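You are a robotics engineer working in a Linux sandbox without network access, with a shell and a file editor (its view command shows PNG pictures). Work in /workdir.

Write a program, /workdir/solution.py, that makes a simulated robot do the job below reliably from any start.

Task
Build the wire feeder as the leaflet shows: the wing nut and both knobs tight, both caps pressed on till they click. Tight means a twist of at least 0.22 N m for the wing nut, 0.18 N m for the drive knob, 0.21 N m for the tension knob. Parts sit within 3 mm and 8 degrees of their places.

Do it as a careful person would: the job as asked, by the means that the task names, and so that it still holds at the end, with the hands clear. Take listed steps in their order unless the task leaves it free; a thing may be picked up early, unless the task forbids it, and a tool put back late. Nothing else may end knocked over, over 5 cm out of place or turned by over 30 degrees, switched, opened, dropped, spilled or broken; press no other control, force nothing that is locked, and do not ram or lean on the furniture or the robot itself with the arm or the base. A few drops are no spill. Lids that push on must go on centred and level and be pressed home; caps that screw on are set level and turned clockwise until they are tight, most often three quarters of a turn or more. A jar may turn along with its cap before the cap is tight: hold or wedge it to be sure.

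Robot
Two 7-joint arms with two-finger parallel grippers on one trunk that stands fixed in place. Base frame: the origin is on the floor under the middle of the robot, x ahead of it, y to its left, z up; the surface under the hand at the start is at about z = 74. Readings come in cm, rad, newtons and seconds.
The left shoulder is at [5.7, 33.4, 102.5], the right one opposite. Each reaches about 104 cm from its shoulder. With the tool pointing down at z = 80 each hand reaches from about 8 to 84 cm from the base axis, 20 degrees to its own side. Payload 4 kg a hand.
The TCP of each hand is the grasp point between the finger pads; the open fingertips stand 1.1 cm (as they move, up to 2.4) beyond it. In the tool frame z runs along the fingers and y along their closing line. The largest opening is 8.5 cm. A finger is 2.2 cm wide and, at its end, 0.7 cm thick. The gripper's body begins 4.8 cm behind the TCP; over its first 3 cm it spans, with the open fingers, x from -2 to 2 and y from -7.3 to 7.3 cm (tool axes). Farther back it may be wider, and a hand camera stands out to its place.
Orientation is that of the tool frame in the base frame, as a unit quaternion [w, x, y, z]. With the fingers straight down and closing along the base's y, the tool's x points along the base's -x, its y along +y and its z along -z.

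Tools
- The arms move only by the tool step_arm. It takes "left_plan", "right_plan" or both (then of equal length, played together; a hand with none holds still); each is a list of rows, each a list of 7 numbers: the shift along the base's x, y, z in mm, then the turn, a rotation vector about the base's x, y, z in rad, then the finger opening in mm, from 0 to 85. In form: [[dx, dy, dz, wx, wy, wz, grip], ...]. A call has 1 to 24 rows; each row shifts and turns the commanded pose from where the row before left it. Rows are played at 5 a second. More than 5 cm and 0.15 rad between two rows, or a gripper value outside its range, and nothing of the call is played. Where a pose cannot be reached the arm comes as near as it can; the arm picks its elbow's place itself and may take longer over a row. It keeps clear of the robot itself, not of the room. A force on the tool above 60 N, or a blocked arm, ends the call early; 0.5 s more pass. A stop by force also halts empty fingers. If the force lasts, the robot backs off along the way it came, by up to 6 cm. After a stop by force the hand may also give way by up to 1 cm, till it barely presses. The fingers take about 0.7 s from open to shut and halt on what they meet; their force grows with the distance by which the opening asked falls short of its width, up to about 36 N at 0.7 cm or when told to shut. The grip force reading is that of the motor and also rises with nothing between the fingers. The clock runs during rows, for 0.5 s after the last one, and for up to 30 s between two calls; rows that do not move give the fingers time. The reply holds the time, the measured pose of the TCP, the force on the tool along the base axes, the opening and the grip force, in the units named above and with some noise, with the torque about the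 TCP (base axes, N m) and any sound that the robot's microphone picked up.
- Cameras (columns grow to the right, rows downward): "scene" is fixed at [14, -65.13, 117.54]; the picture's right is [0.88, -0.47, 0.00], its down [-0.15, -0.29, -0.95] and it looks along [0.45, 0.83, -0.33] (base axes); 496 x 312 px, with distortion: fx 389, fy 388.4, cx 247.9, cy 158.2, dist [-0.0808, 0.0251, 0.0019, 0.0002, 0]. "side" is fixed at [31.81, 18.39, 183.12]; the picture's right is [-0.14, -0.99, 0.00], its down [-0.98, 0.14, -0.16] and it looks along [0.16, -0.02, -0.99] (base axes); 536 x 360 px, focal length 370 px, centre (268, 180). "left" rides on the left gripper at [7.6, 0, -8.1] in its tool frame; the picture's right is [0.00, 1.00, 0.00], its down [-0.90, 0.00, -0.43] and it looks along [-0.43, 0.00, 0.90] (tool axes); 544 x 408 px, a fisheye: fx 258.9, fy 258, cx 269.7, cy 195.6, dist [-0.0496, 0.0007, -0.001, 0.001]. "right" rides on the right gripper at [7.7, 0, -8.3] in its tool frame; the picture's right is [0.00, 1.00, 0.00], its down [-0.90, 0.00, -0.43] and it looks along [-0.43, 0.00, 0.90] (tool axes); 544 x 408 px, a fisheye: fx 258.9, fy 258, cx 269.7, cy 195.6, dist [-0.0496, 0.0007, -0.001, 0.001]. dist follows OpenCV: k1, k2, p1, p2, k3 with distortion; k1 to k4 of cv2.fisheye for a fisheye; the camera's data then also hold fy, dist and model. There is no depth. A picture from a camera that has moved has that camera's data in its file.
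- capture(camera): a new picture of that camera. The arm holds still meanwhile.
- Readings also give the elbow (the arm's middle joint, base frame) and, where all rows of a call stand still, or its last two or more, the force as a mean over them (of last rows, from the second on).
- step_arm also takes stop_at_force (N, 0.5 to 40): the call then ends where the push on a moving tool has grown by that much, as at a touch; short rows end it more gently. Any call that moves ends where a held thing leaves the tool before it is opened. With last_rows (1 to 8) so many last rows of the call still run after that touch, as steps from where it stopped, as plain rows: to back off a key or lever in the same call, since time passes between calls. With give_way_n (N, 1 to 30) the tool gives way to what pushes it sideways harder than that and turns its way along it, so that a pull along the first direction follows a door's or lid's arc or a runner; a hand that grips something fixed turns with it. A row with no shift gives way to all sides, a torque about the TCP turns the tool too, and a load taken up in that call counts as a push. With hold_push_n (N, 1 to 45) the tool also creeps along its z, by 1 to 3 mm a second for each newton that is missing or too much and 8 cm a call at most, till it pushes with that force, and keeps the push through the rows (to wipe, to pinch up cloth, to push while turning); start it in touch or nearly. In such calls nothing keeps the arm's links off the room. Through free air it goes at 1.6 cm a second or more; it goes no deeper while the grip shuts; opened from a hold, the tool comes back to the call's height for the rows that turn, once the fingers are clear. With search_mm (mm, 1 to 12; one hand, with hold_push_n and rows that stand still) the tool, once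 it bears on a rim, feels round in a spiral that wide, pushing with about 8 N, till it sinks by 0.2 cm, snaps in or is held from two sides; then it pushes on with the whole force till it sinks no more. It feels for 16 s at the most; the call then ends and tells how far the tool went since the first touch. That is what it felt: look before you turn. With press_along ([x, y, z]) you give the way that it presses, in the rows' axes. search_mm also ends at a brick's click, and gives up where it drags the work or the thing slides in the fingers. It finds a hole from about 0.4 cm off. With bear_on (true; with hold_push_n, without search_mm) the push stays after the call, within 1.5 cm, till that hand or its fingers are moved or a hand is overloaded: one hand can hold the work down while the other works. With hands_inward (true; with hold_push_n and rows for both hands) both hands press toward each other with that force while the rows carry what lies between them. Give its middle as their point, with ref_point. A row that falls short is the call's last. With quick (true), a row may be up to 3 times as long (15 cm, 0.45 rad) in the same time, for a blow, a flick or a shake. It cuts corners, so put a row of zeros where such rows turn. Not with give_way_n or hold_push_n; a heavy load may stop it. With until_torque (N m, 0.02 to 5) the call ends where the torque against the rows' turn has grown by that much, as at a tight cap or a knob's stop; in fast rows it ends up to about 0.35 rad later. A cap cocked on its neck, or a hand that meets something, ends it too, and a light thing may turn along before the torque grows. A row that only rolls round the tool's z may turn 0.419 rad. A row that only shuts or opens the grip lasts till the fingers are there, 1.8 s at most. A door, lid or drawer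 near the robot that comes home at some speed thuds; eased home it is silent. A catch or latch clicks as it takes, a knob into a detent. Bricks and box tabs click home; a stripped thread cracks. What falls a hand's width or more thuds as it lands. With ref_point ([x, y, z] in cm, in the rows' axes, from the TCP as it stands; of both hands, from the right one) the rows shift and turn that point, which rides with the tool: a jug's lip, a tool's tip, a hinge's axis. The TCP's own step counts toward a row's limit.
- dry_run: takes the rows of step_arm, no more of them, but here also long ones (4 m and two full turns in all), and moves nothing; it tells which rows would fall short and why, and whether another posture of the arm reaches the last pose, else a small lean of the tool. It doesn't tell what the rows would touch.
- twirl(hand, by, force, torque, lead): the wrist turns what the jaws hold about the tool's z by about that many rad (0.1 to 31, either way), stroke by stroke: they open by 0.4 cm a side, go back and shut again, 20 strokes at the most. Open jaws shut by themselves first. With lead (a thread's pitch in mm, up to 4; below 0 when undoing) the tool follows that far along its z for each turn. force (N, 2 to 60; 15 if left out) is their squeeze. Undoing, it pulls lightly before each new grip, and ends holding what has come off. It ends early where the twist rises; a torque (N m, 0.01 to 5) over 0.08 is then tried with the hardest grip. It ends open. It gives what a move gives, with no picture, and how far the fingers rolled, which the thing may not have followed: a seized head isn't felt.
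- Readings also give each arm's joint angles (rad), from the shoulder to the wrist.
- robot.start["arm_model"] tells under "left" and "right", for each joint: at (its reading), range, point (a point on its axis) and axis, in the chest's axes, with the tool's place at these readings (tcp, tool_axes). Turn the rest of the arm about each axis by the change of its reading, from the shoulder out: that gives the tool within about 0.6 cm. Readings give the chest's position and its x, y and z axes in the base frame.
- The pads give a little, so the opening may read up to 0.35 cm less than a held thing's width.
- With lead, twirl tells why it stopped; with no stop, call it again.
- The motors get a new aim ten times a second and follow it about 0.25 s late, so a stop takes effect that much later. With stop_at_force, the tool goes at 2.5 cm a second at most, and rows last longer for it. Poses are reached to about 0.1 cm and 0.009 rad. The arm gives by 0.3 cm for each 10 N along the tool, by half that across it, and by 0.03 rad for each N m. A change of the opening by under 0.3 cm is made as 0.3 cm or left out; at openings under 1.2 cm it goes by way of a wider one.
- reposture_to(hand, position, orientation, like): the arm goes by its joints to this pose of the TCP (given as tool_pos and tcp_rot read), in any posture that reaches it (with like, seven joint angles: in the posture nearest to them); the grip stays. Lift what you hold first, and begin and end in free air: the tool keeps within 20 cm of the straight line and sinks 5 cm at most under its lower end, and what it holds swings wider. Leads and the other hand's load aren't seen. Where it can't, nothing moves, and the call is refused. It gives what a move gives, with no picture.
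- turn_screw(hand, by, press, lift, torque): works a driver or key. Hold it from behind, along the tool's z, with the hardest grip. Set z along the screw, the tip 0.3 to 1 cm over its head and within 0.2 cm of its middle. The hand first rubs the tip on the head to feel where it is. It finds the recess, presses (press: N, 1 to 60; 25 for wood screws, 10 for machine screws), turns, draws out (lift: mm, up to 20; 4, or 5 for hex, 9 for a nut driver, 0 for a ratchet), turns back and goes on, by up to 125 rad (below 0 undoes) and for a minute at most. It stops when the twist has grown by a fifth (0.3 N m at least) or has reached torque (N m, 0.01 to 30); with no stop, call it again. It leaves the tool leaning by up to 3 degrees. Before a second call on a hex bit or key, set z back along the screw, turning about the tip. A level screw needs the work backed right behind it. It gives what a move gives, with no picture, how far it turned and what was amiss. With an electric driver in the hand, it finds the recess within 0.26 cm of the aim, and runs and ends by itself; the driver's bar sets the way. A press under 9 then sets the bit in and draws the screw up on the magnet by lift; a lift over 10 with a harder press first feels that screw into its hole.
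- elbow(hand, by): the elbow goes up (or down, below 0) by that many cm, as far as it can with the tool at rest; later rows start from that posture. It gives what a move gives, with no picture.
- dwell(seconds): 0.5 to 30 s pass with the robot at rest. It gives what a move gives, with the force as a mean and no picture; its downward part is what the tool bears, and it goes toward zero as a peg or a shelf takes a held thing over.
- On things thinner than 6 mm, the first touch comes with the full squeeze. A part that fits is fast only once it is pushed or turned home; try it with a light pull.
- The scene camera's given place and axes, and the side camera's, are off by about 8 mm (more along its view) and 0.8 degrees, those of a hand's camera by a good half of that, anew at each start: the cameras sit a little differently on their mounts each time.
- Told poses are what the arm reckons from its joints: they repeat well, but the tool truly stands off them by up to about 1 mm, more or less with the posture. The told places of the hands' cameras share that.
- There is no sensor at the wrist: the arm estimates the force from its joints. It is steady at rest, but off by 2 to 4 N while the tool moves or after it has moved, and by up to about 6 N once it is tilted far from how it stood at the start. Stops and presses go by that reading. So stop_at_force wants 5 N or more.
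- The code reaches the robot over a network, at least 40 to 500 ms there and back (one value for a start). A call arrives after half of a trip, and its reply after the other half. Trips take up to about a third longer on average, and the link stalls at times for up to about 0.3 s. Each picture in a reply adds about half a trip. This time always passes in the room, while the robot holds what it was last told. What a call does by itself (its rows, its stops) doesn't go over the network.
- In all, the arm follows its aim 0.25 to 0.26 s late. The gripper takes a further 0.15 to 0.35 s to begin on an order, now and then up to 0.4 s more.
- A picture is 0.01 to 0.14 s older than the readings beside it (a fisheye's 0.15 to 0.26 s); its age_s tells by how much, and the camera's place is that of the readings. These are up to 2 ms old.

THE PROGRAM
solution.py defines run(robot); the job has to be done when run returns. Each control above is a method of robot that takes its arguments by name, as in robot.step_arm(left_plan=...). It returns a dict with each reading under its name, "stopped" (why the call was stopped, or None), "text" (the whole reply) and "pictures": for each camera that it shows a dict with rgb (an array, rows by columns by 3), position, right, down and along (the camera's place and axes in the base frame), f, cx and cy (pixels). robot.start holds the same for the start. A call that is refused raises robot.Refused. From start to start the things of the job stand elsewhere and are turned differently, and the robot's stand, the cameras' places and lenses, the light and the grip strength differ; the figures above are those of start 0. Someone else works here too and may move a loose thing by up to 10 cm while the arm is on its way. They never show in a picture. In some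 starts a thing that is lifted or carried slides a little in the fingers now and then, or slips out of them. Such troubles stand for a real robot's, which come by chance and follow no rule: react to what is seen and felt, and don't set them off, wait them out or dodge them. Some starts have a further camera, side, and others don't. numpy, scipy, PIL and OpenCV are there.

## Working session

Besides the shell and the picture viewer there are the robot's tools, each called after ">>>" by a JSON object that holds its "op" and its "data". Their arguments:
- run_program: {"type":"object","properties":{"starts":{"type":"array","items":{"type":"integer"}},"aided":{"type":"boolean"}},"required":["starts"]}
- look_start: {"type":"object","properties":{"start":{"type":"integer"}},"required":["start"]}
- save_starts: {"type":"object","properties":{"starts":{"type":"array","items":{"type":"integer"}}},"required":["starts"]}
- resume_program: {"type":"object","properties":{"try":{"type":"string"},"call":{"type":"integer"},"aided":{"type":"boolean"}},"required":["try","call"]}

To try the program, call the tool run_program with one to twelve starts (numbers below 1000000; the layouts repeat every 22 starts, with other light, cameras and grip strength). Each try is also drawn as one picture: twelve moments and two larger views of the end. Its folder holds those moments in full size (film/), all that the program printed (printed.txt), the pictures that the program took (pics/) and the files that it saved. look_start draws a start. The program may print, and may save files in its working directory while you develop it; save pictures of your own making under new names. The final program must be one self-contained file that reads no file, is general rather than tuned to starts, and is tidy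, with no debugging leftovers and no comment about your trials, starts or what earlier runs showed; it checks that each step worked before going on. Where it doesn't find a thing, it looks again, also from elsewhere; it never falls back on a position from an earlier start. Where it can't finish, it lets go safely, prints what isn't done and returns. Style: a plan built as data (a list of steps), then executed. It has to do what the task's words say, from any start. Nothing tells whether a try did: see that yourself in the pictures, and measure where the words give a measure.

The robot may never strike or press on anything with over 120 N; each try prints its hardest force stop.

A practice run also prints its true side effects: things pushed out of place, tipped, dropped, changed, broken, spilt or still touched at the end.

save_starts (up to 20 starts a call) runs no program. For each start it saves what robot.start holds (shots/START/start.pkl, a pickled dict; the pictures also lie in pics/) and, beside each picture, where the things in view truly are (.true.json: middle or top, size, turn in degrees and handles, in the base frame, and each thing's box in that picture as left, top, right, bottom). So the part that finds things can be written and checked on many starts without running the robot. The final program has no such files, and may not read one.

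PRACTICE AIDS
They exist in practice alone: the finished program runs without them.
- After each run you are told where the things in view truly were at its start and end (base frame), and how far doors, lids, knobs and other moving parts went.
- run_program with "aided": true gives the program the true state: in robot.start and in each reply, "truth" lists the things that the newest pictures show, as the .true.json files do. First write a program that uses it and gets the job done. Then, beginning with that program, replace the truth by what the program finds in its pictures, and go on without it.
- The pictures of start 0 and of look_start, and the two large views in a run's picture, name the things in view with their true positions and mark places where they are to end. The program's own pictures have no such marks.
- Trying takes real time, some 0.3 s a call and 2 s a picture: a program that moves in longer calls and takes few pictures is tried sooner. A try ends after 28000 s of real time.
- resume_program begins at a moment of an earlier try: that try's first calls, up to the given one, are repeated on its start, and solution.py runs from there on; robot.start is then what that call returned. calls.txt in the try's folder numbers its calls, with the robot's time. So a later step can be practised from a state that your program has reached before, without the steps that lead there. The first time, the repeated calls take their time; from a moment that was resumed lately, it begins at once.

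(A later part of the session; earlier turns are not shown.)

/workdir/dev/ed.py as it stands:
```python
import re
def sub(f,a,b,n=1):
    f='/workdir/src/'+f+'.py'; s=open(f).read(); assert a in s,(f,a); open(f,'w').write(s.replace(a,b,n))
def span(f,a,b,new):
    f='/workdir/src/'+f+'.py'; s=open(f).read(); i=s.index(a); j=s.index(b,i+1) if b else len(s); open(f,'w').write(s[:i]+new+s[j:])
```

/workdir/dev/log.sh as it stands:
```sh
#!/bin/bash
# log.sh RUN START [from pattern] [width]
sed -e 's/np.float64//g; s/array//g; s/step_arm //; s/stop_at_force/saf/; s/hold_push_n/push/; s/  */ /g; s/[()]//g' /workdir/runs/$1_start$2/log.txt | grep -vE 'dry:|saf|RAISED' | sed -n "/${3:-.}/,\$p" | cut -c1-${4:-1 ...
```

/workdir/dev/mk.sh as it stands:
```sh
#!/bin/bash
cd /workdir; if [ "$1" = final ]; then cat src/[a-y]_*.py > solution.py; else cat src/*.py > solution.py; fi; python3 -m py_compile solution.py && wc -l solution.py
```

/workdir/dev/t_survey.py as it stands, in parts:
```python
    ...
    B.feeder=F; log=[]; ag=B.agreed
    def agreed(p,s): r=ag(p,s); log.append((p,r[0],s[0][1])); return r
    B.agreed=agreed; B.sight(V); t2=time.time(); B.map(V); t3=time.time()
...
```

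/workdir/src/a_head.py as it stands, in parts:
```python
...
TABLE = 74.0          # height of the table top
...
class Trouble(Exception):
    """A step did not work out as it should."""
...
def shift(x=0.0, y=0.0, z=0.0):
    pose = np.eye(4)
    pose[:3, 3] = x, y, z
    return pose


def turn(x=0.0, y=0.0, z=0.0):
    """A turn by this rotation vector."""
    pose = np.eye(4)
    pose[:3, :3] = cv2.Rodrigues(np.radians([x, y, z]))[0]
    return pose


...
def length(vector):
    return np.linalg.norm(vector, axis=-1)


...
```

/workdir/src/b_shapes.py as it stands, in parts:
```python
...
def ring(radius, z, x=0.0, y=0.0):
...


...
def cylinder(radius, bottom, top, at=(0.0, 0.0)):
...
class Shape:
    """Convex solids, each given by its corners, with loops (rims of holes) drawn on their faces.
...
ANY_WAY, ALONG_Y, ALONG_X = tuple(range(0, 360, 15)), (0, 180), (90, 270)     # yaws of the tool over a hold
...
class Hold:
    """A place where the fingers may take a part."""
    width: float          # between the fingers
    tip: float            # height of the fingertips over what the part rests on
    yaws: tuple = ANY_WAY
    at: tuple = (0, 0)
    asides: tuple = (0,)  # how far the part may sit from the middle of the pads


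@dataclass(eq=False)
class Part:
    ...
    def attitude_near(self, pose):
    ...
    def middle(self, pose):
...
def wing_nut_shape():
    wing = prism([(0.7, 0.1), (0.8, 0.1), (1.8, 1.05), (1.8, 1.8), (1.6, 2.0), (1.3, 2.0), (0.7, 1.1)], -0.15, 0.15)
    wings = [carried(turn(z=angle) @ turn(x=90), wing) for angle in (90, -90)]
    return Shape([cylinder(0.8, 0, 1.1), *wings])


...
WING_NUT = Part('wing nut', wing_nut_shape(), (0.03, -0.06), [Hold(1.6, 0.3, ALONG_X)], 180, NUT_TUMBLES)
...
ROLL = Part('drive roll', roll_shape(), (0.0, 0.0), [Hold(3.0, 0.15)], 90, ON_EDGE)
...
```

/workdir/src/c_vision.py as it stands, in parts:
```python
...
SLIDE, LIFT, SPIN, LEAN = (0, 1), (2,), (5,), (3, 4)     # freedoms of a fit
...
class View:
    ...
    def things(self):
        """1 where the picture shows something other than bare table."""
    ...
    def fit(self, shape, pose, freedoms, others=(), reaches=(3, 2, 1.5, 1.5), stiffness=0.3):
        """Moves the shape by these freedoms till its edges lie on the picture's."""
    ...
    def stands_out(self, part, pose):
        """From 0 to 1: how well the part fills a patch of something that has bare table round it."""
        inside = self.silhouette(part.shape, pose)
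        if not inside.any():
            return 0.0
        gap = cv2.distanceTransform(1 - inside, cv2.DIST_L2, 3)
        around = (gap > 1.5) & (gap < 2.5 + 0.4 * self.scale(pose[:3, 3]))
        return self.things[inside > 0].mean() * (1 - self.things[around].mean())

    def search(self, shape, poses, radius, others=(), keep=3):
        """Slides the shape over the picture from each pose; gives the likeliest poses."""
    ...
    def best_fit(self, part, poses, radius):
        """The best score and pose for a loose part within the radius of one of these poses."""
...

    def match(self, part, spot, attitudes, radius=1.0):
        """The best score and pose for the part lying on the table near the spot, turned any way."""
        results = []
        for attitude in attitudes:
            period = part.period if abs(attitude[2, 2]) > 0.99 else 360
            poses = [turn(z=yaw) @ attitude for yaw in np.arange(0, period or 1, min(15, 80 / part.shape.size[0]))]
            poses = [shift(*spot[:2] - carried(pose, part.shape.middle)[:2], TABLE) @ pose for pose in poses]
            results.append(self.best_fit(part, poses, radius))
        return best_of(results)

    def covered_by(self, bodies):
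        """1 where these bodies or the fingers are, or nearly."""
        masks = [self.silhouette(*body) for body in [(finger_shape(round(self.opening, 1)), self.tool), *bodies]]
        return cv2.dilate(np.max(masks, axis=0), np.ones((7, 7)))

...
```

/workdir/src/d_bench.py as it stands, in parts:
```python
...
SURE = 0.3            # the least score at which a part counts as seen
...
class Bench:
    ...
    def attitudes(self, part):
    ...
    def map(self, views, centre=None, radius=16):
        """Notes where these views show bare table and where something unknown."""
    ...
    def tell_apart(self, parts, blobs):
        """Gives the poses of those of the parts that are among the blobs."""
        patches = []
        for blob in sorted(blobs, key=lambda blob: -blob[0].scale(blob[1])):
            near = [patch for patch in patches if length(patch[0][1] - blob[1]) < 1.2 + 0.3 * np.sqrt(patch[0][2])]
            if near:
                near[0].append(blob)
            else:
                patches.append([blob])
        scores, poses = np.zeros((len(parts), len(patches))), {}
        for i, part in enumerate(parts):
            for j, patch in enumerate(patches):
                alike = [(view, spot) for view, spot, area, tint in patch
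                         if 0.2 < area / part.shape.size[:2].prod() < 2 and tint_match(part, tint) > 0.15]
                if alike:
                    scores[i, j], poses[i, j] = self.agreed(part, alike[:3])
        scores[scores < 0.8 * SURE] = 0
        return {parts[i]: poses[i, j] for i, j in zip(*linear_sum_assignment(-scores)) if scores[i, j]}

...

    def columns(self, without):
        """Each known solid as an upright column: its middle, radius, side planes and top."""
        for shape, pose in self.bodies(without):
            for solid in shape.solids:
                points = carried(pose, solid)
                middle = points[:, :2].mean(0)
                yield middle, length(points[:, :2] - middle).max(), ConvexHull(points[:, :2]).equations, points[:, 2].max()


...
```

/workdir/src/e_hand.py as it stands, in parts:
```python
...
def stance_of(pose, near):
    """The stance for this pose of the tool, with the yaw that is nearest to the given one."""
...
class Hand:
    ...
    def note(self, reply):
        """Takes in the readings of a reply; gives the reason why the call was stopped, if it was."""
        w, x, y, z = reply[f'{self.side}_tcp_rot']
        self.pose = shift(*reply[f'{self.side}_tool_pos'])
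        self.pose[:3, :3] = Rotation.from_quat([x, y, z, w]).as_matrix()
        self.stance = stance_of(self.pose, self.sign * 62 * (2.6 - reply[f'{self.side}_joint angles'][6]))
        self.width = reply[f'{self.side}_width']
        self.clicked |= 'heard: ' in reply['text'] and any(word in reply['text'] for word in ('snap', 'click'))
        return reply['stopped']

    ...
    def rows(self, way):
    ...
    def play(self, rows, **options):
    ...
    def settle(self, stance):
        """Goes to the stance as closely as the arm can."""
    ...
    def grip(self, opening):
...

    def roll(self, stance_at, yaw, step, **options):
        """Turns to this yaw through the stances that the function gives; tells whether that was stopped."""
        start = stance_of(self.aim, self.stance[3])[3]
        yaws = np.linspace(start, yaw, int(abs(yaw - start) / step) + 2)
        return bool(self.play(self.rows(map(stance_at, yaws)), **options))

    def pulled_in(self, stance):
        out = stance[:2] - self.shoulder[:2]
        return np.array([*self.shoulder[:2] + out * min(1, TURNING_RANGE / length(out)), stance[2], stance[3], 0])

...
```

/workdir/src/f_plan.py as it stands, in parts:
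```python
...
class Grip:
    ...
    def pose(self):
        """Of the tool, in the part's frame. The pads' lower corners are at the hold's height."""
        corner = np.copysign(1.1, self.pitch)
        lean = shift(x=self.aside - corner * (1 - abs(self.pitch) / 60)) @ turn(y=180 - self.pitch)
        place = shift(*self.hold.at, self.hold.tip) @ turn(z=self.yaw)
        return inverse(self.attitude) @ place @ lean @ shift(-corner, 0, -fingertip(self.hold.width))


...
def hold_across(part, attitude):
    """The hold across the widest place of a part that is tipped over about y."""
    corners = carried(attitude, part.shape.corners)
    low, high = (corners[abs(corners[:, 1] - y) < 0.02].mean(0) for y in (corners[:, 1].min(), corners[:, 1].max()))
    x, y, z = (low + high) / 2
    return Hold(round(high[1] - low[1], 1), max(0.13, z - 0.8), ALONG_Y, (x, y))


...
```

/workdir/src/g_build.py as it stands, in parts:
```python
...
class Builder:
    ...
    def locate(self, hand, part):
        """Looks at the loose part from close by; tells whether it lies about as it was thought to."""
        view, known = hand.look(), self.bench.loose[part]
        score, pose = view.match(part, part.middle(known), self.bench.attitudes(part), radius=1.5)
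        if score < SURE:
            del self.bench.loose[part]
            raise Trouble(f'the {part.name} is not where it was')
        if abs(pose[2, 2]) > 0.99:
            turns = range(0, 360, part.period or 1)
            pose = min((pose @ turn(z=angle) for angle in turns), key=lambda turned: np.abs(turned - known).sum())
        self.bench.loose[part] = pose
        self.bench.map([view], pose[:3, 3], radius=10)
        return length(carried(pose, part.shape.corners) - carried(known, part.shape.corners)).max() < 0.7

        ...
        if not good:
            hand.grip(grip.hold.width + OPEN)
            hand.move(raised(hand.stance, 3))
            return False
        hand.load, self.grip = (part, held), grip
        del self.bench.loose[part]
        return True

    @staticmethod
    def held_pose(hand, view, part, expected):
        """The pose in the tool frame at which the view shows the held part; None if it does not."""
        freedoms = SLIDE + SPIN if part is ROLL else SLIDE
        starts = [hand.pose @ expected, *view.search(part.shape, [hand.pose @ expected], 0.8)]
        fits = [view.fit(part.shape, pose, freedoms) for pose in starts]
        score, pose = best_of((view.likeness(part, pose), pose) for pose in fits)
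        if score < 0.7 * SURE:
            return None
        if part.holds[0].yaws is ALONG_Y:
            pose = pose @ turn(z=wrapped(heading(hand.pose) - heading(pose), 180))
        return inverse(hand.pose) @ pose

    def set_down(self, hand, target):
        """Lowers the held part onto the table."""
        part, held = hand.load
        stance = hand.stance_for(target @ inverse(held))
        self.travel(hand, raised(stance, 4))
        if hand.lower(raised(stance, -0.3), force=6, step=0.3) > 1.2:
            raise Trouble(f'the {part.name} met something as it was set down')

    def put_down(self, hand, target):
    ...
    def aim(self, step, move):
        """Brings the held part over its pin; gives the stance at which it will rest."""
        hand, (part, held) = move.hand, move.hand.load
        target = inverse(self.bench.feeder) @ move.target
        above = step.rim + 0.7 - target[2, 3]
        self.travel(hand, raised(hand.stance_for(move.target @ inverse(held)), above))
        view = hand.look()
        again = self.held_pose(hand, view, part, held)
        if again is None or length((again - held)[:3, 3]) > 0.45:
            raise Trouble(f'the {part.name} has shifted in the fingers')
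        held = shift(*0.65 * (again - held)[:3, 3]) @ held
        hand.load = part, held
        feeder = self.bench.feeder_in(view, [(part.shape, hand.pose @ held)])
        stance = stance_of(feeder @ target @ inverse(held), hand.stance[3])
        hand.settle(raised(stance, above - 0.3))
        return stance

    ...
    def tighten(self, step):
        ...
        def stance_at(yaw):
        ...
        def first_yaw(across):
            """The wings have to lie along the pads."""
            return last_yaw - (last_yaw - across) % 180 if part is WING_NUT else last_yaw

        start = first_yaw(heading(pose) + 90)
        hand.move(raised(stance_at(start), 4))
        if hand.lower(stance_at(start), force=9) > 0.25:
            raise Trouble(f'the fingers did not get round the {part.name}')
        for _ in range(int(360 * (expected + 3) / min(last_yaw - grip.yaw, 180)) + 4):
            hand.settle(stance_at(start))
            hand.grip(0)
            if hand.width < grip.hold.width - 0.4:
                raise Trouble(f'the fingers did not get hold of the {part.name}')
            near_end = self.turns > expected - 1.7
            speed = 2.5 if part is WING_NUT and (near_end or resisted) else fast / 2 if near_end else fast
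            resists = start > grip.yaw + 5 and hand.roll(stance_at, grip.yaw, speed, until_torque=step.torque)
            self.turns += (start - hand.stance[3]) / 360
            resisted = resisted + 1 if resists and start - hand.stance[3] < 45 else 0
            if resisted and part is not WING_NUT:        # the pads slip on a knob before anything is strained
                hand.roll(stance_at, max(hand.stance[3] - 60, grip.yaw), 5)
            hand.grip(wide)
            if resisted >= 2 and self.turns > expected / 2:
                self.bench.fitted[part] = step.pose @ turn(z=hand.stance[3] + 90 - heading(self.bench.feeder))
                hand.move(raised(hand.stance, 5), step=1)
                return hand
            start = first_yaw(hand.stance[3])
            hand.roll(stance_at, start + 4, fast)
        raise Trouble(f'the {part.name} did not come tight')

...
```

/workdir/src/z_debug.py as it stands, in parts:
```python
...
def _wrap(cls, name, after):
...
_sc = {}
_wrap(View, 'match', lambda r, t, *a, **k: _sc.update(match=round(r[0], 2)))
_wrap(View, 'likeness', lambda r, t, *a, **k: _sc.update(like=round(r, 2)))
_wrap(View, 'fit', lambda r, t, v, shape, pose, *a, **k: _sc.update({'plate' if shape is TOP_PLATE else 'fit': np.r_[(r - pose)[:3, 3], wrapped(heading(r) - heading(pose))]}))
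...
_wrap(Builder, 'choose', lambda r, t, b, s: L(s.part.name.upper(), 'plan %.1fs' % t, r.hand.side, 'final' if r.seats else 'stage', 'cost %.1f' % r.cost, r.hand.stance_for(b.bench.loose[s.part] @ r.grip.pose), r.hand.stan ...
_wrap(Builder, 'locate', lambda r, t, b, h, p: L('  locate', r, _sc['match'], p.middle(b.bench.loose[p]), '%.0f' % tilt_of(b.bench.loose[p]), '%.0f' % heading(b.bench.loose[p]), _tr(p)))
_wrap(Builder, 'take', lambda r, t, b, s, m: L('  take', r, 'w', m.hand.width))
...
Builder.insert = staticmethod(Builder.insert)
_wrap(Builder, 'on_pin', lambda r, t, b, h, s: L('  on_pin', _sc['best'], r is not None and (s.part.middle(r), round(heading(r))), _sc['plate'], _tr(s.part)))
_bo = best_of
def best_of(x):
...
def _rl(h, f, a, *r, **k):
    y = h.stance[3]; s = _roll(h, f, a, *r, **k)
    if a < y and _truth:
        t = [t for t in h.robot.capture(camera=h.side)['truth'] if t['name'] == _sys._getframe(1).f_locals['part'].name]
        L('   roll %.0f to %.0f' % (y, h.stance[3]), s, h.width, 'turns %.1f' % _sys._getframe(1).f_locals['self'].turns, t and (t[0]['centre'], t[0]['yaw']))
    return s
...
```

```bash
cd /workdir; cat > /tmp/e.py <<'E'
exec(open('/workdir/dev/ed.py').read())
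sub('b_shapes',"return Shape([cylinder(0.8, 0, 1.1), *wings])","return Shape([cylinder(0.8, 0, 1.1), *wings], [ring(0.43, 1.1), ring(0.43, 0)[::-1]], 0.1)")
sub('b_shapes',"    asides: tuple = (0,)  # how far the part may sit from the middle of the pads\n","    asides: tuple = (0,)  # how far the part may sit from the middle of the pads\n    steep: float = 60     # the hand's pitch at which the pads' lower corners have come right under the place\n")
sub('f_plan',"corner * (1 - abs(self.pitch) / 60))","corner * max(0, 1 - abs(self.pitch) / self.hold.steep))")
sub('f_plan',"""    return Hold(round(high[1] - low[1], 1), max(0.13, z - 0.8), ALONG_Y, (x, y))
""","""    hold = Hold(round(high[1] - low[1], 1), max(0.13, z - 0.8), ALONG_Y, (x, y))
    return replace(hold, tip=0.05, steep=30) if part is WING_NUT and z < 0.9 else hold      # a wing may touch the table
""")
sub('c_vision',"return self.things[inside > 0].mean() * (1 - self.things[around].mean())","return np.sqrt(self.things[inside > 0].mean()) * (1 - self.things[around].mean())")
span('d_bench',"    def agreed(","    def columns(",'''    @staticmethod
    def agreed(part, attitude, sightings):
        """Score and pose of the part in this attitude from the first view, checked in the others."""
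        view, spot = sightings[0]
        score, pose = view.match(part, spot, attitude, 0.8 + 0.15 * part.shape.size[0])
        if score < 0.5 * SURE or len(sightings) == 1:
            return 0.8 * score, pose
        scores = [score]
        for view, _ in sightings[1:]:
            again = view.fit(part.shape, pose, SLIDE, reaches=(4, 2, 1.5))
            scores.append(view.score(part, again) / (1 + (length(again[:3, 3] - pose[:3, 3]) / 0.5) ** 2))
        return (score + np.mean(scores[1:])) / 2, pose

''')
sub('d_bench',"scores[i, j], poses[i, j] = self.agreed(part, alike[:3])","scores[i, j], poses[i, j] = best_of(self.agreed(part, attitude, alike[:4]) for attitude in self.attitudes(part))")
span('c_vision',"    def match(","    def covered_by(",'''    def match(self, part, spot, attitude, radius):
        """The best score and pose for the part lying on the table near the spot in this attitude, turned any way."""
        period = part.period if abs(attitude[2, 2]) > 0.99 else 360
        poses = [turn(z=yaw) @ attitude for yaw in np.arange(0, period or 1, min(15, 80 / part.shape.size[0]))]
        return self.best_fit(part, [shift(*spot[:2] - part.middle(pose)[:2], TABLE) @ pose for pose in poses], radius)

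''')
sub('g_build',"        score, pose = view.match(part, part.middle(known), self.bench.attitudes(part), radius=1.5)\n","""        matches = [(attitude, *view.match(part, part.middle(known), attitude, 1.5)) for attitude in self.bench.attitudes(part)]
        score, pose = best_of((score * (1 if attitude is part.attitude_near(known) else 0.85), pose)
                              for attitude, score, pose in matches)
""")
sub('g_build',"if part is ROLL else SLIDE","if part in (ROLL, WING_NUT) else SLIDE")
sub('g_build',"held = shift(*0.65 * (again - held)[:3, 3]) @ held","held = shift(*0.35 * (held - again)[:3, 3]) @ again")
sub('g_build',"starts = [hand.pose @ expected, *view.search(part.shape, [hand.pose @ expected], 0.8)]","""twisted = [hand.pose @ expected @ turn(z=angle) for angle in (range(-24, 25, 12) if SPIN[0] in freedoms else (0,))]
        starts = [hand.pose @ expected, *view.search(part.shape, twisted, 0.8)]""")
# torque-limited strokes
sub('e_hand',"        self.width = reply[f'{self.side}_width']\n","        self.width, self.twist = reply[f'{self.side}_width'], reply[f'{self.side}_wrist_torque'][2]\n")
span('e_hand',"    def roll(","    def pulled_in(",'''    def roll(self, stance_at, yaw, step, limit=None):
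        """Turns to this yaw through the stances that the function gives. With a limit, it stops where the twist
        reads as much as that, and tells whether it did."""
        start = stance_of(self.aim, self.stance[3])[3]
        yaws = np.linspace(start, yaw, int(abs(yaw - start) / step) + 2)
        for first in range(0, len(yaws), 24):
            options = {} if limit is None else {'until_torque': float(max(limit - self.twist, 0.2))}
            if self.play(self.rows(map(stance_at, yaws[first:first + 24])), **options):
                return True
        return False

''')
span('g_build',"            hand.settle(stance_at(start))\n            hand.grip(0)","            self.turns +=","""            hand.settle(stance_at(start))
            limit = hand.twist + step.torque
            hand.grip(0)
            if hand.width < grip.hold.width - 0.4:
                raise Trouble(f'the fingers did not get hold of the {part.name}')
            near_end = resisted or self.turns > expected - 1.3
            speed = fast if not near_end else 2.5 if part is WING_NUT else fast / 2
            end = max(grip.yaw, start - 55) if resisted and part is WING_NUT else grip.yaw
            resists = hand.roll(stance_at, end, speed, limit)
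""")
sub('g_build',"resisted = resisted + 1 if resists and start - hand.stance[3] < 45 else 0","resisted = (resisted + 1 if start - hand.stance[3] < 45 else 1) if resists else 0")
sub('g_build',"if resisted and part is not WING_NUT: ","if resisted > 1 and part is not WING_NUT: ")
sub('g_build',"if resisted >= 2 and self.turns","if resisted > 2 and self.turns")
sub('g_build',"start = first_yaw(hand.stance[3])\n","start = first_yaw(hand.stance[3] + 15)\n")
sub('g_build',"self.turns += (start - hand.stance[3]) / 360","self.turns += (start - hand.stance[3] - (15 if part is WING_NUT else 0)) / 360")
sub('z_debug',"_wrap(View, 'match', lambda r, t, *a, **k: _sc.update(match=round(r[0], 2)))\n","")
sub('z_debug',"_sc['match']","_sc['best']")
sub('z_debug',"s, h.width, 'turns","s, h.width, 'Tz %.2f lim %.2f' % (h.twist, r[1] if len(r) > 1 else 0), 'turns")
E
python3 /tmp/e.py; dev/mk.sh; cat dev/t_survey.py; sed -n '/def tighten/,/def press/p' src/g_build.py
```

```text
1690 solution.py
exec(open('/workdir/dev/lib.py').read())
cal=pickle.load(open('/workdir/data/cal.pkl','rb')); ims=[]; S={}
for i in STARTS:
    D=data(i); T={}
    for d in D[:8]:
        for t in d['truth']: T[t['name']]=t
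    t0=time.time(); B=Bench(); f=B.find_feeder([mkview(d) for d in D if d['tag']=='survey']); F=cal[i,'left'][1]
    V=[mkview(d,cal[i,d['side']][0]) for d in D if d['tag']=='survey']; t1=time.time()
    B.feeder=F; log=[]; ag=B.agreed
    def agreed(p,s): r=ag(p,s); log.append((p,r[0],s[0][1])); return r
    B.agreed=agreed; B.sight(V); t2=time.time(); B.map(V); t3=time.time()
    bad=[(p.name,None if p not in B.loose else middle_of(p,B.loose[p])-T[tname(p)]['centre']) for p in PARTS if p not in B.loose or length(middle_of(p,B.loose[p])-T[tname(p)]['centre'])>.4 or (p.period and abs(wrapped(heading(B.loose[p])-heading(truepose(p,T[tname(p)])),90 if p is ROLL else 360))>10)]
    for p in PARTS:
        c=np.array(T[tname(p)]['centre'])
        S.setdefault(p.name,[]).append([max([s for q,s,x in log if q is p and (length((x-c)[:2])<2.5)==k],default=0) for k in(True,False)])
    print(i,f[:2,3]-F[:2,3],round(wrapped(heading(f)+90,180),1),len(log),np.round([t1-t0,t2-t1,t3-t2],1),bad)
    im=np.dstack([np.clip(128+B.gap*12,0,255)*(B.gap>0)+(B.gap<=0)*30]*3).astype(np.uint8)
    for p,P in B.loose.items(): cv2.circle(im,tuple(B.cell_of(middle_of(p,P)).astype(int)),4,(0,0,255),-1)
    ims.append(im[::-1,::-1][:,40:-30])
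for n,s in S.items(): s=np.array(s); print(n.ljust(16),s[:,0].min().round(2),s[:,1].max().round(2),(s[:,0]-s[:,1]).min().round(2))
sheet(ims,4)
    def tighten(self, step):
        """Turns the part clockwise, stroke by stroke, till it has twice resisted right from a fresh grip."""
        part, ways = step.part, self.planner(step).turnings()
        if not ways:
            raise Trouble(f'no hand has room to turn the {part.name}')
        hand, grip, last_yaw = ways[0]
        hand.opening = wide = part.shape.size[0] + 1.2
        pose = self.come_over(hand, step, replace(grip, yaw=last_yaw - 30))
        top, expected = self.bench.feeder[2, 3] + step.seat + step.loose, step.loose / step.lead
        resisted, fast = 0, 8 if grip.pitch else 20

        def stance_at(yaw):
            return stance_of(shift(*pose[:2, 3], top - step.lead * min(self.turns, expected)) @ replace(grip, yaw=yaw).pose, yaw)

        def first_yaw(across):
            """The wings have to lie along the pads."""
            return last_yaw - (last_yaw - across) % 180 if part is WING_NUT else last_yaw

        start = first_yaw(heading(pose) + 90)
        hand.move(raised(stance_at(start), 4))
        if hand.lower(stance_at(start), force=9) > 0.25:
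            raise Trouble(f'the fingers did not get round the {part.name}')
        for _ in range(int(360 * (expected + 3) / min(last_yaw - grip.yaw, 180)) + 4):
            hand.settle(stance_at(start))
            limit = hand.twist + step.torque
            hand.grip(0)
            if hand.width < grip.hold.width - 0.4:
                raise Trouble(f'the fingers did not get hold of the {part.name}')
            near_end = resisted or self.turns > expected - 1.3
            speed = fast if not near_end else 2.5 if part is WING_NUT else fast / 2
            end = max(grip.yaw, start - 55) if resisted and part is WING_NUT else grip.yaw
            resists = hand.roll(stance_at, end, speed, limit)
            self.turns += (start - hand.stance[3] - (15 if part is WING_NUT else 0)) / 360
            resisted = (resisted + 1 if start - hand.stance[3] < 45 else 1) if resists else 0
            if resisted > 1 and part is not WING_NUT:        # the pads slip on a knob before anything is strained
                hand.roll(stance_at, max(hand.stance[3] - 60, grip.yaw), 5)
            hand.grip(wide)
            if resisted > 2 and self.turns > expected / 2:
                self.bench.fitted[part] = step.pose @ turn(z=hand.stance[3] + 90 - heading(self.bench.feeder))
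                hand.move(raised(hand.stance, 5), step=1)
                return hand
            start = first_yaw(hand.stance[3] + 15)
            hand.roll(stance_at, start + 4, fast)
        raise Trouble(f'the {part.name} did not come tight')

    def press(self, step):
```

```bash
cd /workdir; cat > /tmp/e.py <<'E'
exec(open('/workdir/dev/ed.py').read())
sub('g_build',"self.turns += (start - hand.stance[3] - (15 if part is WING_NUT else 0)) / 360","self.turns += (start - hand.stance[3]) / 360")
sub('g_build',"start = first_yaw(hand.stance[3] + 15)\n","start = first_yaw(hand.stance[3] + (15 if resisted else 0))\n")
E
python3 /tmp/e.py; dev/mk.sh; sed -i 's/def agreed(p,s): r=ag(p,s)/def agreed(p,a,s): r=ag(p,a,s)/' dev/t_survey.py; python3 dev/t_survey.py
```

```text
1690 solution.py
1 [-0.12 -0.22] 0.0 198 [ 0.3 13.2  0.1] []
2 [-0.09  0.28] 0.0 158 [ 0.3 10.5  0.1] [('wing nut', array([ 0.06, -0.08,  0.  ]))]
3 [-0.07 -0.09] 0.0 181 [ 0.3 11.4  0.1] []
6 [-0.03  0.25] 0.0 183 [ 0.3 10.4  0.1] []
7 [-0.08 -0.11] 0.0 188 [ 0.3 10.6  0.1] [('outlet guide', array([0.21, 0.37, 0.  ]))]
9 [-0.07  0.09] 0.0 148 [0.3 9.9 0.1] []
11 [-0.11  0.14] 0.0 178 [ 0.3 12.   0.1] []
13 [-0.02 -0.05] 0.0 187 [ 0.3 12.3  0.1] []
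17 [ 0.07 -0.1 ] 0.0 161 [ 0.3 11.1  0.1] []
18 [-0.15  0.32] 0.0 210 [ 0.3 13.5  0.1] [('brake spring', array([-0.23, -0.34,  0.  ]))]
brake disc       0.56 0.33 0.23
spool            0.57 0.23 0.33
spool washer     0.63 0.11 0.53
brake spring     0.44 0.4 0.08
wing nut         0.34 0.39 -0.02
inlet guide      0.37 0.34 0.12
outlet guide     0.42 0.38 0.05
shaft spacer     0.6 0.21 0.41
drive roll       0.51 0.32 0.22
drive knob       0.5 0.47 0.08
pressure arm     0.53 0.33 0.37
pressure roller  0.57 0.51 0.08
pivot cap        0.51 0.44 0.16
roller cap       0.61 0.0 0.61
tension knob     0.67 0.39 0.34
```

>>> {"op": "run_program", "data": {"starts": [0,16,1,2], "aided": true}}

```text
start 0: the program ran to its end; ended at 630 s after 344 calls; force stops 0; side effects: none; picture: runs/025_start0/film.png
truly, at the start (base frame, cm): brake disc middle [40.3, 30.3, 74.5], turned -179.0 degrees; small wire spool middle [56.2, 44.1, 76.9], turned -16.0 degrees; spool washer middle [69.3, 25.9, 74.5], turned -46.0 degrees; brake spring middle [46.9, 13.7, 75.0], turned 3.0 degrees; inlet guide middle [67.0, -16.9, 75.3], turned -168.0 degrees; outlet guide middle [48.8, -5.3, 75.3], turned -91.0 degrees; shaft spacer middle [44.7, 5.2, 74.5], turned 1.0 degrees; drive roll middle [52.6, -12.9, 74.6], turned 166.0 degrees; pressure arm middle [75.1, 13.4, 75.5], turned 118.0 degrees; pressure roller middle [63.0, -10.1, 74.6], turned 114.0 degrees; wing nut middle [66.9, 37.9, 74.8], turned 132.0 degrees; drive knob middle [69.9, -10.5, 75.4], turned 75.0 degrees; roller cap middle [71.2, 1.2, 74.7], turned -7.0 degrees; pivot cap middle [34.8, -2.1, 74.8], turned -73.0 degrees; tension knob middle [78.2, -13.6, 75.5], turned 135.0 degrees; feeder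 base middle [57.0, 14.0, 82.0], turned -90.0 degrees
truly, at the end (base frame, cm): brake disc middle [58.4, 20.1, 79.3], turned 155.0 degrees; small wire spool middle [58.4, 20.1, 82.7], turned -43.0 degrees; spool washer middle [58.4, 20.0, 86.0], turned -78.0 degrees; brake spring middle [58.3, 20.1, 87.5], turned -46.0 degrees; inlet guide middle [67.0, -16.9, 75.3], turned -168.0 degrees; outlet guide middle [48.8, -5.3, 75.3], turned -91.0 degrees; shaft spacer middle [44.7, 5.2, 74.5], turned 1.0 degrees; drive roll middle [52.6, -12.9, 74.6], turned 166.0 degrees; pressure arm middle [75.1, 13.4, 75.5], turned 118.0 degrees; pressure roller middle [63.0, -10.1, 74.6], turned 114.0 degrees; wing nut middle [58.4, 20.1, 89.6], turned 37.0 degrees; drive knob middle [69.9, -10.5, 75.4], turned 75.0 degrees; roller cap middle [71.2, 1.2, 74.7], turned -7.0 degrees; pivot cap middle [34.8, -2.1, 74.8], turned -73.0 degrees; tension knob middle [78.2, -13.6, 75.5], turned 135.0 degrees; magnet middle [47.5, 57.0, 75.7], turned -90.0 degrees
the fingers did not get hold of the wing nut
the wing nut does not show on its pin
the fingers did not get hold of the wing nut
the fingers did not get hold of the wing nut
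the fingers did not get hold of the wing nut
the fingers did not get hold of the wing nut
Not done: wing nut, inlet guide, outlet guide, shaft spacer, drive roll, drive knob, pressure arm, pressure roller, pivot cap, roller cap, tension knob

start 16: the program ran to its end; ended at 1995 s after 972 calls; force stops 0; side effects: none; picture: runs/025_start16/film.png
truly, at the start (base frame, cm): brake disc middle [77.7, 29.2, 74.5], turned -24.0 degrees; small wire spool middle [52.8, 31.9, 76.9], turned 1.0 degrees; spool washer middle [86.4, 35.0, 74.5], turned -99.0 degrees; brake spring middle [67.0, 36.2, 75.0], turned -153.0 degrees; inlet guide middle [85.1, 3.0, 75.3], turned 12.0 degrees; outlet guide middle [43.4, -14.9, 75.3], turned 138.0 degrees; shaft spacer middle [74.8, -22.3, 74.5], turned 46.0 degrees; drive roll middle [44.4, -20.8, 74.6], turned -165.0 degrees; pressure arm middle [52.0, -1.2, 75.5], turned -72.0 degrees; pressure roller middle [61.0, -11.0, 74.6], turned 158.0 degrees; wing nut middle [87.2, 18.5, 74.8], turned 54.0 degrees; drive knob middle [52.8, 22.3, 75.4], turned 113.0 degrees; roller cap middle [48.7, 7.3, 74.7], turned -93.0 degrees; pivot cap middle [67.3, -11.6, 74.8], turned -133.0 degrees; tension knob middle [79.2, 12.9, 75.5], turned -107.0 degrees; magnet middle [57.5, 52.0, 75.7], turned -90.0 degrees
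truly, at the end (base frame, cm): brake disc middle [66.9, 16.5, 79.3], turned -14.0 degrees; small wire spool middle [66.9, 16.6, 82.7], turned -22.0 degrees; spool washer middle [66.8, 16.5, 86.1], turned -127.0 degrees; brake spring middle [66.8, 16.7, 87.5], turned -150.0 degrees; inlet guide middle [66.9, 6.9, 80.1], turned -90.0 degrees; outlet guide middle [66.9, -3.1, 80.1], turned -90.0 degrees; shaft spacer middle [65.3, 2.0, 79.3], turned 58.0 degrees; drive roll middle [65.3, 2.0, 80.4], turned -95.0 degrees; pressure arm middle [70.2, 1.9, 80.3], turned -90.0 degrees; pressure roller middle [68.5, 2.0, 80.4], turned 128.0 degrees; wing nut middle [66.9, 16.5, 89.6], turned 64.0 degrees; drive knob middle [65.3, 2.0, 82.4], turned 36.0 degrees; roller cap middle [68.5, 2.1, 81.8], turned -63.0 degrees; pivot cap middle [71.7, 6.2, 80.6], turned -118.0 degrees; tension knob middle [71.7, -2.5, 81.3], turned 177.0 degrees; magnet middle [57.5, 52.0, 75.7], turned -90.0 degrees
the wing nut did not come tight
the inlet guide is not where it was
the drive roll slipped out of the fingers

start 1: the program ran to its end; ended at 1301 s after 746 calls; force stops 0; side effects: none; picture: runs/025_start1/film.png
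truly, at the start (base frame, cm): brake disc middle [41.9, 21.1, 74.5], turned -82.0 degrees; small wire spool middle [47.1, 37.3, 76.9], turned 94.0 degrees; spool washer middle [65.7, 34.5, 74.5], turned 71.0 degrees; brake spring middle [73.5, 26.1, 75.0], turned 54.0 degrees; inlet guide middle [51.5, -8.5, 75.3], turned -65.0 degrees; outlet guide middle [60.7, -8.9, 75.3], turned -53.0 degrees; shaft spacer middle [68.6, -7.7, 74.5], turned 46.0 degrees; drive roll middle [69.7, 14.7, 74.6], turned -80.0 degrees; pressure arm middle [77.5, -20.0, 75.5], turned 3.0 degrees; pressure roller middle [39.7, -5.0, 74.6], turned 17.0 degrees; wing nut middle [45.6, 9.9, 74.8], turned -156.0 degrees; drive knob middle [41.8, 0.6, 75.4], turned -66.0 degrees; roller cap middle [45.2, -14.8, 74.7], turned 12.0 degrees; pivot cap middle [71.4, 2.5, 74.8], turned 114.0 degrees; tension knob middle [66.4, -13.1, 75.5], turned 163.0 degrees; short tube middle [54.3, -23.7, 75.2], turned 0.0 degrees
truly, at the end (base frame, cm): brake disc middle [57.0, 21.5, 79.3], turned -101.0 degrees; small wire spool middle [57.0, 21.5, 82.7], turned 73.0 degrees; spool washer middle [57.0, 21.6, 86.1], turned 62.0 degrees; brake spring middle [56.9, 21.7, 87.6], turned 60.0 degrees; inlet guide middle [57.0, 11.9, 80.1], turned -90.0 degrees; outlet guide middle [57.0, 1.9, 80.1], turned -90.0 degrees; shaft spacer middle [55.5, 7.0, 79.3], turned 59.0 degrees; drive roll middle [55.5, 7.0, 80.4], turned 176.0 degrees; pressure arm middle [60.2, 7.0, 80.3], turned -90.0 degrees; pressure roller middle [58.5, 7.1, 80.4], turned 57.0 degrees; wing nut middle [57.0, 21.5, 89.6], turned 86.0 degrees; drive knob middle [55.5, 7.0, 82.4], turned -142.0 degrees; roller cap middle [58.6,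 7.1, 81.8], turned 73.0 degrees; pivot cap middle [61.8, 11.3, 80.7], turned 115.0 degrees; tension knob middle [61.8, 2.5, 81.3], turned 99.0 degrees; magnet middle [47.5, 57.0, 75.7], turned -90.0 degrees
the pressure roller is not where it was

start 2: the program ran to its end; ended at 878 s after 398 calls; force stops 0; side effects: none; picture: runs/025_start2/film.png
truly, at the start (base frame, cm): brake disc middle [75.0, 30.1, 74.5], turned -166.0 degrees; small wire spool middle [49.9, 39.0, 76.9], turned 59.0 degrees; spool washer middle [74.4, 13.9, 74.5], turned -37.0 degrees; brake spring middle [68.0, 35.3, 75.0], turned 58.0 degrees; inlet guide middle [45.2, 4.4, 75.3], turned 118.0 degrees; outlet guide middle [59.3, -15.4, 75.3], turned -4.0 degrees; shaft spacer middle [44.7, -12.6, 74.5], turned 170.0 degrees; drive roll middle [74.3, -13.5, 74.6], turned 38.0 degrees; pressure arm middle [77.8, -0.6, 75.5], turned -21.0 degrees; pressure roller middle [73.9, 7.5, 74.6], turned 122.0 degrees; wing nut middle [43.5, 14.2, 74.8], turned -170.0 degrees; drive knob middle [60.9, -8.3, 75.4], turned 103.0 degrees; roller cap middle [69.4, -17.8, 74.7], turned 54.0 degrees; pivot cap middle [81.0, 14.7, 74.8], turned -39.0 degrees; tension knob middle [50.4, -3.4, 75.5], turned -77.0 degrees; short tube middle [59.3, -23.7, 75.2], turned 0.0 degrees
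truly, at the end (base frame, cm): brake disc middle [63.0, 18.8, 79.3], turned -175.0 degrees; small wire spool middle [62.9, 18.9, 82.7], turned 62.0 degrees; spool washer middle [62.9, 18.9, 86.0], turned -73.0 degrees; brake spring middle [62.9, 19.0, 87.5], turned 58.0 degrees; inlet guide middle [45.2, 4.4, 75.3], turned 118.0 degrees; outlet guide middle [59.3, -15.4, 75.3], turned -4.0 degrees; shaft spacer middle [44.7, -12.6, 74.5], turned 170.0 degrees; drive roll middle [74.3, -13.5, 74.6], turned 38.0 degrees; pressure arm middle [77.8, -0.6, 75.5], turned -21.0 degrees; pressure roller middle [73.9, 7.5, 74.6], turned 122.0 degrees; wing nut middle [62.9, 18.9, 89.6], turned 35.0 degrees; drive knob middle [60.9, -8.3, 75.4], turned 103.0 degrees; roller cap middle [69.4, -17.8, 74.7], turned 54.0 degrees; pivot cap middle [81.0, 14.7, 74.8], turned -39.0 degrees; tension knob middle [50.4, -3.4, 75.5], turned -77.0 degrees; magnet middle [52.5, 57.0, 75.7], turned -90.0 degrees
the spool is not where it was
the fingers did not get hold of the wing nut
the left hand did not get to its place
the fingers did not get hold of the wing nut
the fingers did not get hold of the wing nut
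the wing nut does not show on its pin
the wing nut does not show on its pin
Not done: wing nut, inlet guide, outlet guide, shaft spacer, drive roll, drive knob, pressure arm, pressure roller, pivot cap, roller cap, tension knob
```

```bash
cd /workdir; for s in 0 2 1 16; do echo S$s; dev/log.sh 025 $s 'WING NUT' 140 | sed '/INLET/,$d' | grep -E 'roll -?[0-9]|!!|until|turnings' | sed "s/{'until_torque': \(....\)[0-9]*}/\1/; s/stopped in.*//" | sed -n '/turns [5-9]/,$p' | head -$([ $s = 16 ] && echo 36 || echo 22); done
```

```text
S0
 447.4 #239 roll 209 to 30 False 1.56 Tz 0.00 lim 0.56 turns 5.4 [57.0, 21.5, 89.6], -126.0
 460.9 #244 0.51 [57.1, 21.51, 91.31] F [1.2, -3.1, 0.5] Tz 0.03 w 1.56 
 469.9 #245 0.48 [57.01, 21.51, 91.29] F [2.0, -2.3, -0.1] Tz 0.38 w 1.61 
 474.5 #246 {'until_torque': 0.2} [56.99, 21.51, 91.28] F [-0.6, 0.0, 0.5] Tz 0.19 w 1.61 STOP 
 474.5 #247 roll 210 to 70 True 1.61 Tz 0.19 lim 0.51 turns 5.9 [57.0, 21.5, 89.6], 96.0
 485.2 #252 {'until_torque': 0.5} [57.07, 21.6, 91.31] F [-0.7, -0.5, 0.0] Tz 0.82 w 1.67 
 485.2 #253 roll 85 to 31 False 1.67 Tz 0.82 lim 0.57 turns 6.3 [57.0, 21.5, 89.6], 60.0
 494.0 #258 {'until_torque': 0.2} [57.07, 21.59, 91.3] F [-0.7, -0.7, -0.1] Tz 0.2 w 1.65 STOP 
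 494.0 #259 roll 211 to 210 True 1.65 Tz 0.20 lim 0.45 turns 6.5 [57.0, 21.5, 89.6], 58.0
 501.9 #264 0.56 [57.07, 21.56, 91.32] F [-1.3, 0.0, 0.8] Tz 0.26 w 1.65 STOP 
 501.9 #265 roll 225 to 210 True 1.65 Tz 0.26 lim 0.52 turns 6.5 [57.0, 21.5, 89.6], 58.0
 512.9 #270 0.59 [57.41, 21.64, 91.22] F [7.8, -2.2, 1.5] Tz 1.15 w 2.64 
 512.9 #271 roll 225 to 172 False 2.64 Tz 1.15 lim 0.48 turns 6.5 [57.0, 21.5, 89.6], 42.0
 527.3 #279 {'until_torque': 0.2} [56.73, 22.84, 91.26] F [-9.3, 17.9, 0.2] Tz 0.03 w 0.0 
 530.4 #280 {'until_torque': 0.5} [57.12, 23.13, 91.24] F [-0.7, 1.7, 1.8] Tz 0.03 w 0.0 STOP 
 530.4 #281 roll 174 to 93 True 0.0 Tz 0.03 lim 0.53 turns 6.6 [57.8, 21.3, 89.6], 40.0
 540.3 #290 !! the fingers did not get hold of the wing nut
 546.2 #295 turnings ['left', 0, np.int6430, np.int64250]
 553.1 #299 !! the wing nut does not show on its pin
 556.2 #301 turnings ['left', 0, np.int6430, np.int64250]
 568.5 #309 !! the fingers did not get hold of the wing nut
 570.5 #311 turnings ['left', 0, np.int6430, np.int64250]
S2
 650.8 #291 roll 210 to 30 False 1.55 Tz 0.16 lim 0.59 turns 5.4 [62.0, 21.5, 89.6], -126.0
 666.5 #296 0.42 [61.88, 21.52, 91.31] F [-0.5, 4.1, 0.0] Tz 0.24 w 1.55 
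 673.1 #297 0.36 [61.95, 21.56, 91.29] F [0.2, 4.8, 0.0] Tz 0.36 w 1.6 
 679.5 #298 0.24 [61.98, 21.54, 91.28] F [-1.2, 0.7, -0.1] Tz 0.21 w 1.6 STOP 
 679.5 #299 roll 211 to 61 True 1.6 Tz 0.21 lim 0.60 turns 5.9 [62.0, 21.5, 89.6], 88.0
 693.6 #304 0.52 [61.92, 21.46, 91.25] F [-0.9, 4.0, -0.1] Tz 0.8 w 1.68 
 693.6 #305 roll 75 to 31 False 1.68 Tz 0.80 lim 0.65 turns 6.3 [62.0, 21.5, 89.6], 60.0
 705.3 #310 {'until_torque': 0.2} [61.92, 21.45, 91.25] F [0.9, 1.4, 0.1] Tz 0.37 w 1.65 STOP 
 705.3 #311 roll 211 to 211 True 1.65 Tz 0.37 lim 0.68 turns 6.5 [62.0, 21.5, 89.6], 59.0
 715.2 #316 0.51 [61.9, 21.43, 91.27] F [0.6, 0.8, 0.8] Tz 0.35 w 1.65 STOP 
 715.2 #317 roll 225 to 210 True 1.65 Tz 0.35 lim 0.64 turns 6.5 [62.0, 21.5, 89.6], 58.0
 727.7 #322 0.43 [61.62, 21.34, 91.15] F [-7.3, 2.8, 1.1] Tz 1.15 w 2.52 
 727.7 #323 roll 225 to 171 False 2.52 Tz 1.15 lim 0.48 turns 6.5 [62.0, 21.5, 89.6], 39.0
 741.6 #330 {'until_torque': 0.2} [61.46, 22.27, 91.21] F [-1.5, 0.1, 1.2] Tz 0.23 w 2.52 STOP 
 741.6 #331 roll 172 to 130 True 2.52 Tz 0.23 lim 0.57 turns 6.6 [62.7, 21.6, 89.6], 37.0
 754.0 #336 0.27 [62.08, 21.09, 91.35] F [4.2, 1.7, 0.5] Tz -0.32 w 2.27 
 754.0 #337 roll 145 to 88 False 2.27 Tz -0.32 lim 0.60 turns 6.8 [62.4, 21.7, 89.6], 41.0
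 767.0 #342 0.72 [61.86, 21.33, 91.29] F [-1.6, 0.5, -1.1] Tz 0.15 w 1.68 
 768.1 #343 0.38 [61.84, 21.34, 91.29] F [-2.1, 0.2, -0.6] Tz 0.1 w 1.65 
 768.1 #344 roll 88 to 30 False 1.65 Tz 0.10 lim 0.53 turns 6.9 [62.4, 21.7, 89.6], 43.0
 785.6 #351 0.52 [61.5, 21.69, 91.23] F [-12.6, 7.3, 3.0] Tz 0.74 w 2.48 
 792.1 #352 {'until_torque': 0.2} [62.19, 22.85, 91.3] F [-2.1, 3.6, 1.0] Tz 0.09 w 0.0 STOP 
S1
 431.7 #240 roll 210 to 30 False 1.55 Tz 0.08 lim 0.44 turns 5.4 [57.0, 21.5, 89.6], -127.0
 447.2 #245 0.35 [56.99, 21.55, 91.26] F [2.1, -2.2, 0.5] Tz 0.05 w 1.6 
 455.7 #246 0.27 [56.96, 21.5, 91.23] F [-1.5, 1.1, -1.1] Tz 0.03 w 1.6 STOP 
 455.7 #247 roll 209 to 104 True 1.6 Tz 0.03 lim 0.32 turns 5.9 [57.0, 21.5, 89.6], 128.0
 466.5 #252 0.33 [56.97, 21.76, 91.25] F [-0.3, 0.4, -0.3] Tz -0.06 w 1.55 STOP 
 466.5 #253 roll 119 to 82 True 1.55 Tz -0.06 lim 0.36 turns 6.2 [57.0, 21.5, 89.6], 105.0
 478.1 #259 0.56 [56.96, 21.63, 91.22] F [0.9, 0.5, -0.3] Tz 0.21 w 1.6 STOP 
 478.1 #260 roll 97 to 60 True 1.6 Tz 0.21 lim 0.53 turns 6.3 [57.0, 21.5, 89.6], 86.0
S16
 521.6 #244 roll 209 to 30 False 1.56 Tz 0.10 lim 0.48 turns 5.4 [67.0, 16.5, 89.6], -127.0
 535.2 #249 0.44 [67.02, 16.52, 91.29] F [-0.9, 0.6, 0.4] Tz 0.03 w 1.56 STOP 
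 535.2 #250 roll 210 to 189 True 1.56 Tz 0.03 lim 0.20 turns 5.9 [67.0, 16.5, 89.6], -148.0
 547.5 #256 0.51 [67.03, 16.51, 91.3] F [-2.1, -1.9, 0.4] Tz 0.05 w 1.56 
 547.5 #257 roll 204 to 150 False 1.56 Tz 0.05 lim 0.55 turns 6.0 [67.0, 16.5, 89.6], 172.0
 559.4 #262 0.44 [66.97, 16.53, 91.23] F [-0.3, 0.3, 1.0] Tz 0.24 w 1.6 
 566.3 #263 0.36 [66.98, 16.53, 91.22] F [-0.5, -0.2, 0.3] Tz -0.11 w 1.6 STOP 
 566.3 #264 roll 150 to 47 True 1.6 Tz -0.11 lim 0.60 turns 6.1 [67.0, 16.5, 89.6], 74.0
 578.0 #269 0.52 [67.01, 16.56, 91.27] F [-0.7, 1.0, 0.2] Tz 0.1 w 1.6 STOP 
 578.0 #270 roll 243 to 227 True 1.6 Tz 0.10 lim 0.50 turns 6.4 [67.0, 16.5, 89.6], 73.0
 590.6 #275 0.39 [66.99, 16.53, 91.24] F [-0.8, -0.8, 1.8] Tz 1.42 w 1.88 
 590.6 #276 roll 242 to 190 False 1.88 Tz 1.42 lim 0.62 turns 6.5 [67.0, 16.5, 89.6], 44.0
 598.6 #281 {'until_torque': 0.2} [67.04, 16.58, 91.24] F [-2.0, -3.1, 1.9] Tz 1.12 w 2.17 STOP 
 598.6 #282 roll 189 to 185 True 2.17 Tz 1.12 lim 0.58 turns 6.6 [67.0, 16.5, 89.6], 44.0
 614.4 #290 0.38 [67.5, 16.31, 91.5] F [12.4, -4.9, 1.8] Tz 0.46 w 2.6 
 614.4 #291 roll 199 to 144 False 2.6 Tz 0.46 lim 0.43 turns 6.6 [66.4, 16.5, 89.8], 44.0
 621.8 #296 0.36 [66.95, 16.53, 91.25] F [-0.3, 0.1, 0.7] Tz -0.16 w 3.59 STOP 
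 621.8 #297 roll 145 to 144 True 3.59 Tz -0.16 lim 0.27 turns 6.8 [67.0, 16.5, 89.6], 44.0
 636.2 #303 0.29 [66.96, 16.55, 91.21] F [-1.2, 0.4, 0.7] Tz -0.08 w 3.33 
 636.2 #304 roll 160 to 105 False 3.33 Tz -0.08 lim 0.44 turns 6.8 [67.0, 16.5, 89.6], 44.0
 648.9 #309 0.71 [66.95, 16.55, 91.3] F [-0.4, 0.8, 1.9] Tz -0.03 w 1.67 
 651.4 #310 0.62 [66.96, 16.54, 91.29] F [0.4, 0.5, 1.2] Tz 0.29 w 1.6 STOP 
 651.4 #311 roll 105 to 32 True 1.6 Tz 0.29 lim 0.59 turns 6.9 [67.0, 16.5, 89.6], 58.0
 657.8 #313 !! the wing nut did not come tight
 660.1 #315 turnings ['left', 0, np.int6430, np.int64250]
 674.7 #323 0.47 [66.95, 16.52, 91.22] F [0.4, 0.1, 1.4] Tz -0.05 w 1.6 STOP 
 674.7 #324 roll 240 to 211 True 1.6 Tz -0.05 lim 0.46 turns 7.1 [67.0, 16.5, 89.6], 58.0
 686.3 #329 0.49 [67.28, 16.66, 91.19] F [8.1, -0.4, 1.0] Tz 1.19 w 2.68 
 686.3 #330 roll 227 to 173 False 2.68 Tz 1.19 lim 0.49 turns 7.2 [67.0, 16.5, 89.6], 44.0
 693.9 #335 {'until_torque': 0.2} [66.39, 16.28, 91.26] F [-4.4, -1.5, 1.6] Tz 0.66 w 2.28 STOP 
 693.9 #336 roll 174 to 177 True 2.28 Tz 0.66 lim 0.39 turns 7.3 [67.0, 16.5, 89.6], 44.0
 709.9 #344 {'until_torque': 0.2} [67.42, 16.08, 91.41] F [11.7, -4.8, 0.4] Tz 0.28 w 2.56 
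 709.9 #345 roll 193 to 137 False 2.56 Tz 0.28 lim 0.37 turns 7.3 [66.2, 16.5, 89.9], 44.0
 723.6 #350 0.69 [66.89, 16.39, 91.33] F [-1.6, -2.9, 2.7] Tz 0.22 w 1.6 
 724.7 #351 {'until_torque': 0.2} [66.9, 16.44, 91.33] F [-1.2, -0.1, 0.6] Tz -0.02 w 1.6 STOP 
 724.7 #352 roll 137 to 80 True 1.6 Tz -0.02 lim 0.38 turns 7.5 [66.9, 16.5, 89.6], 60.0
```

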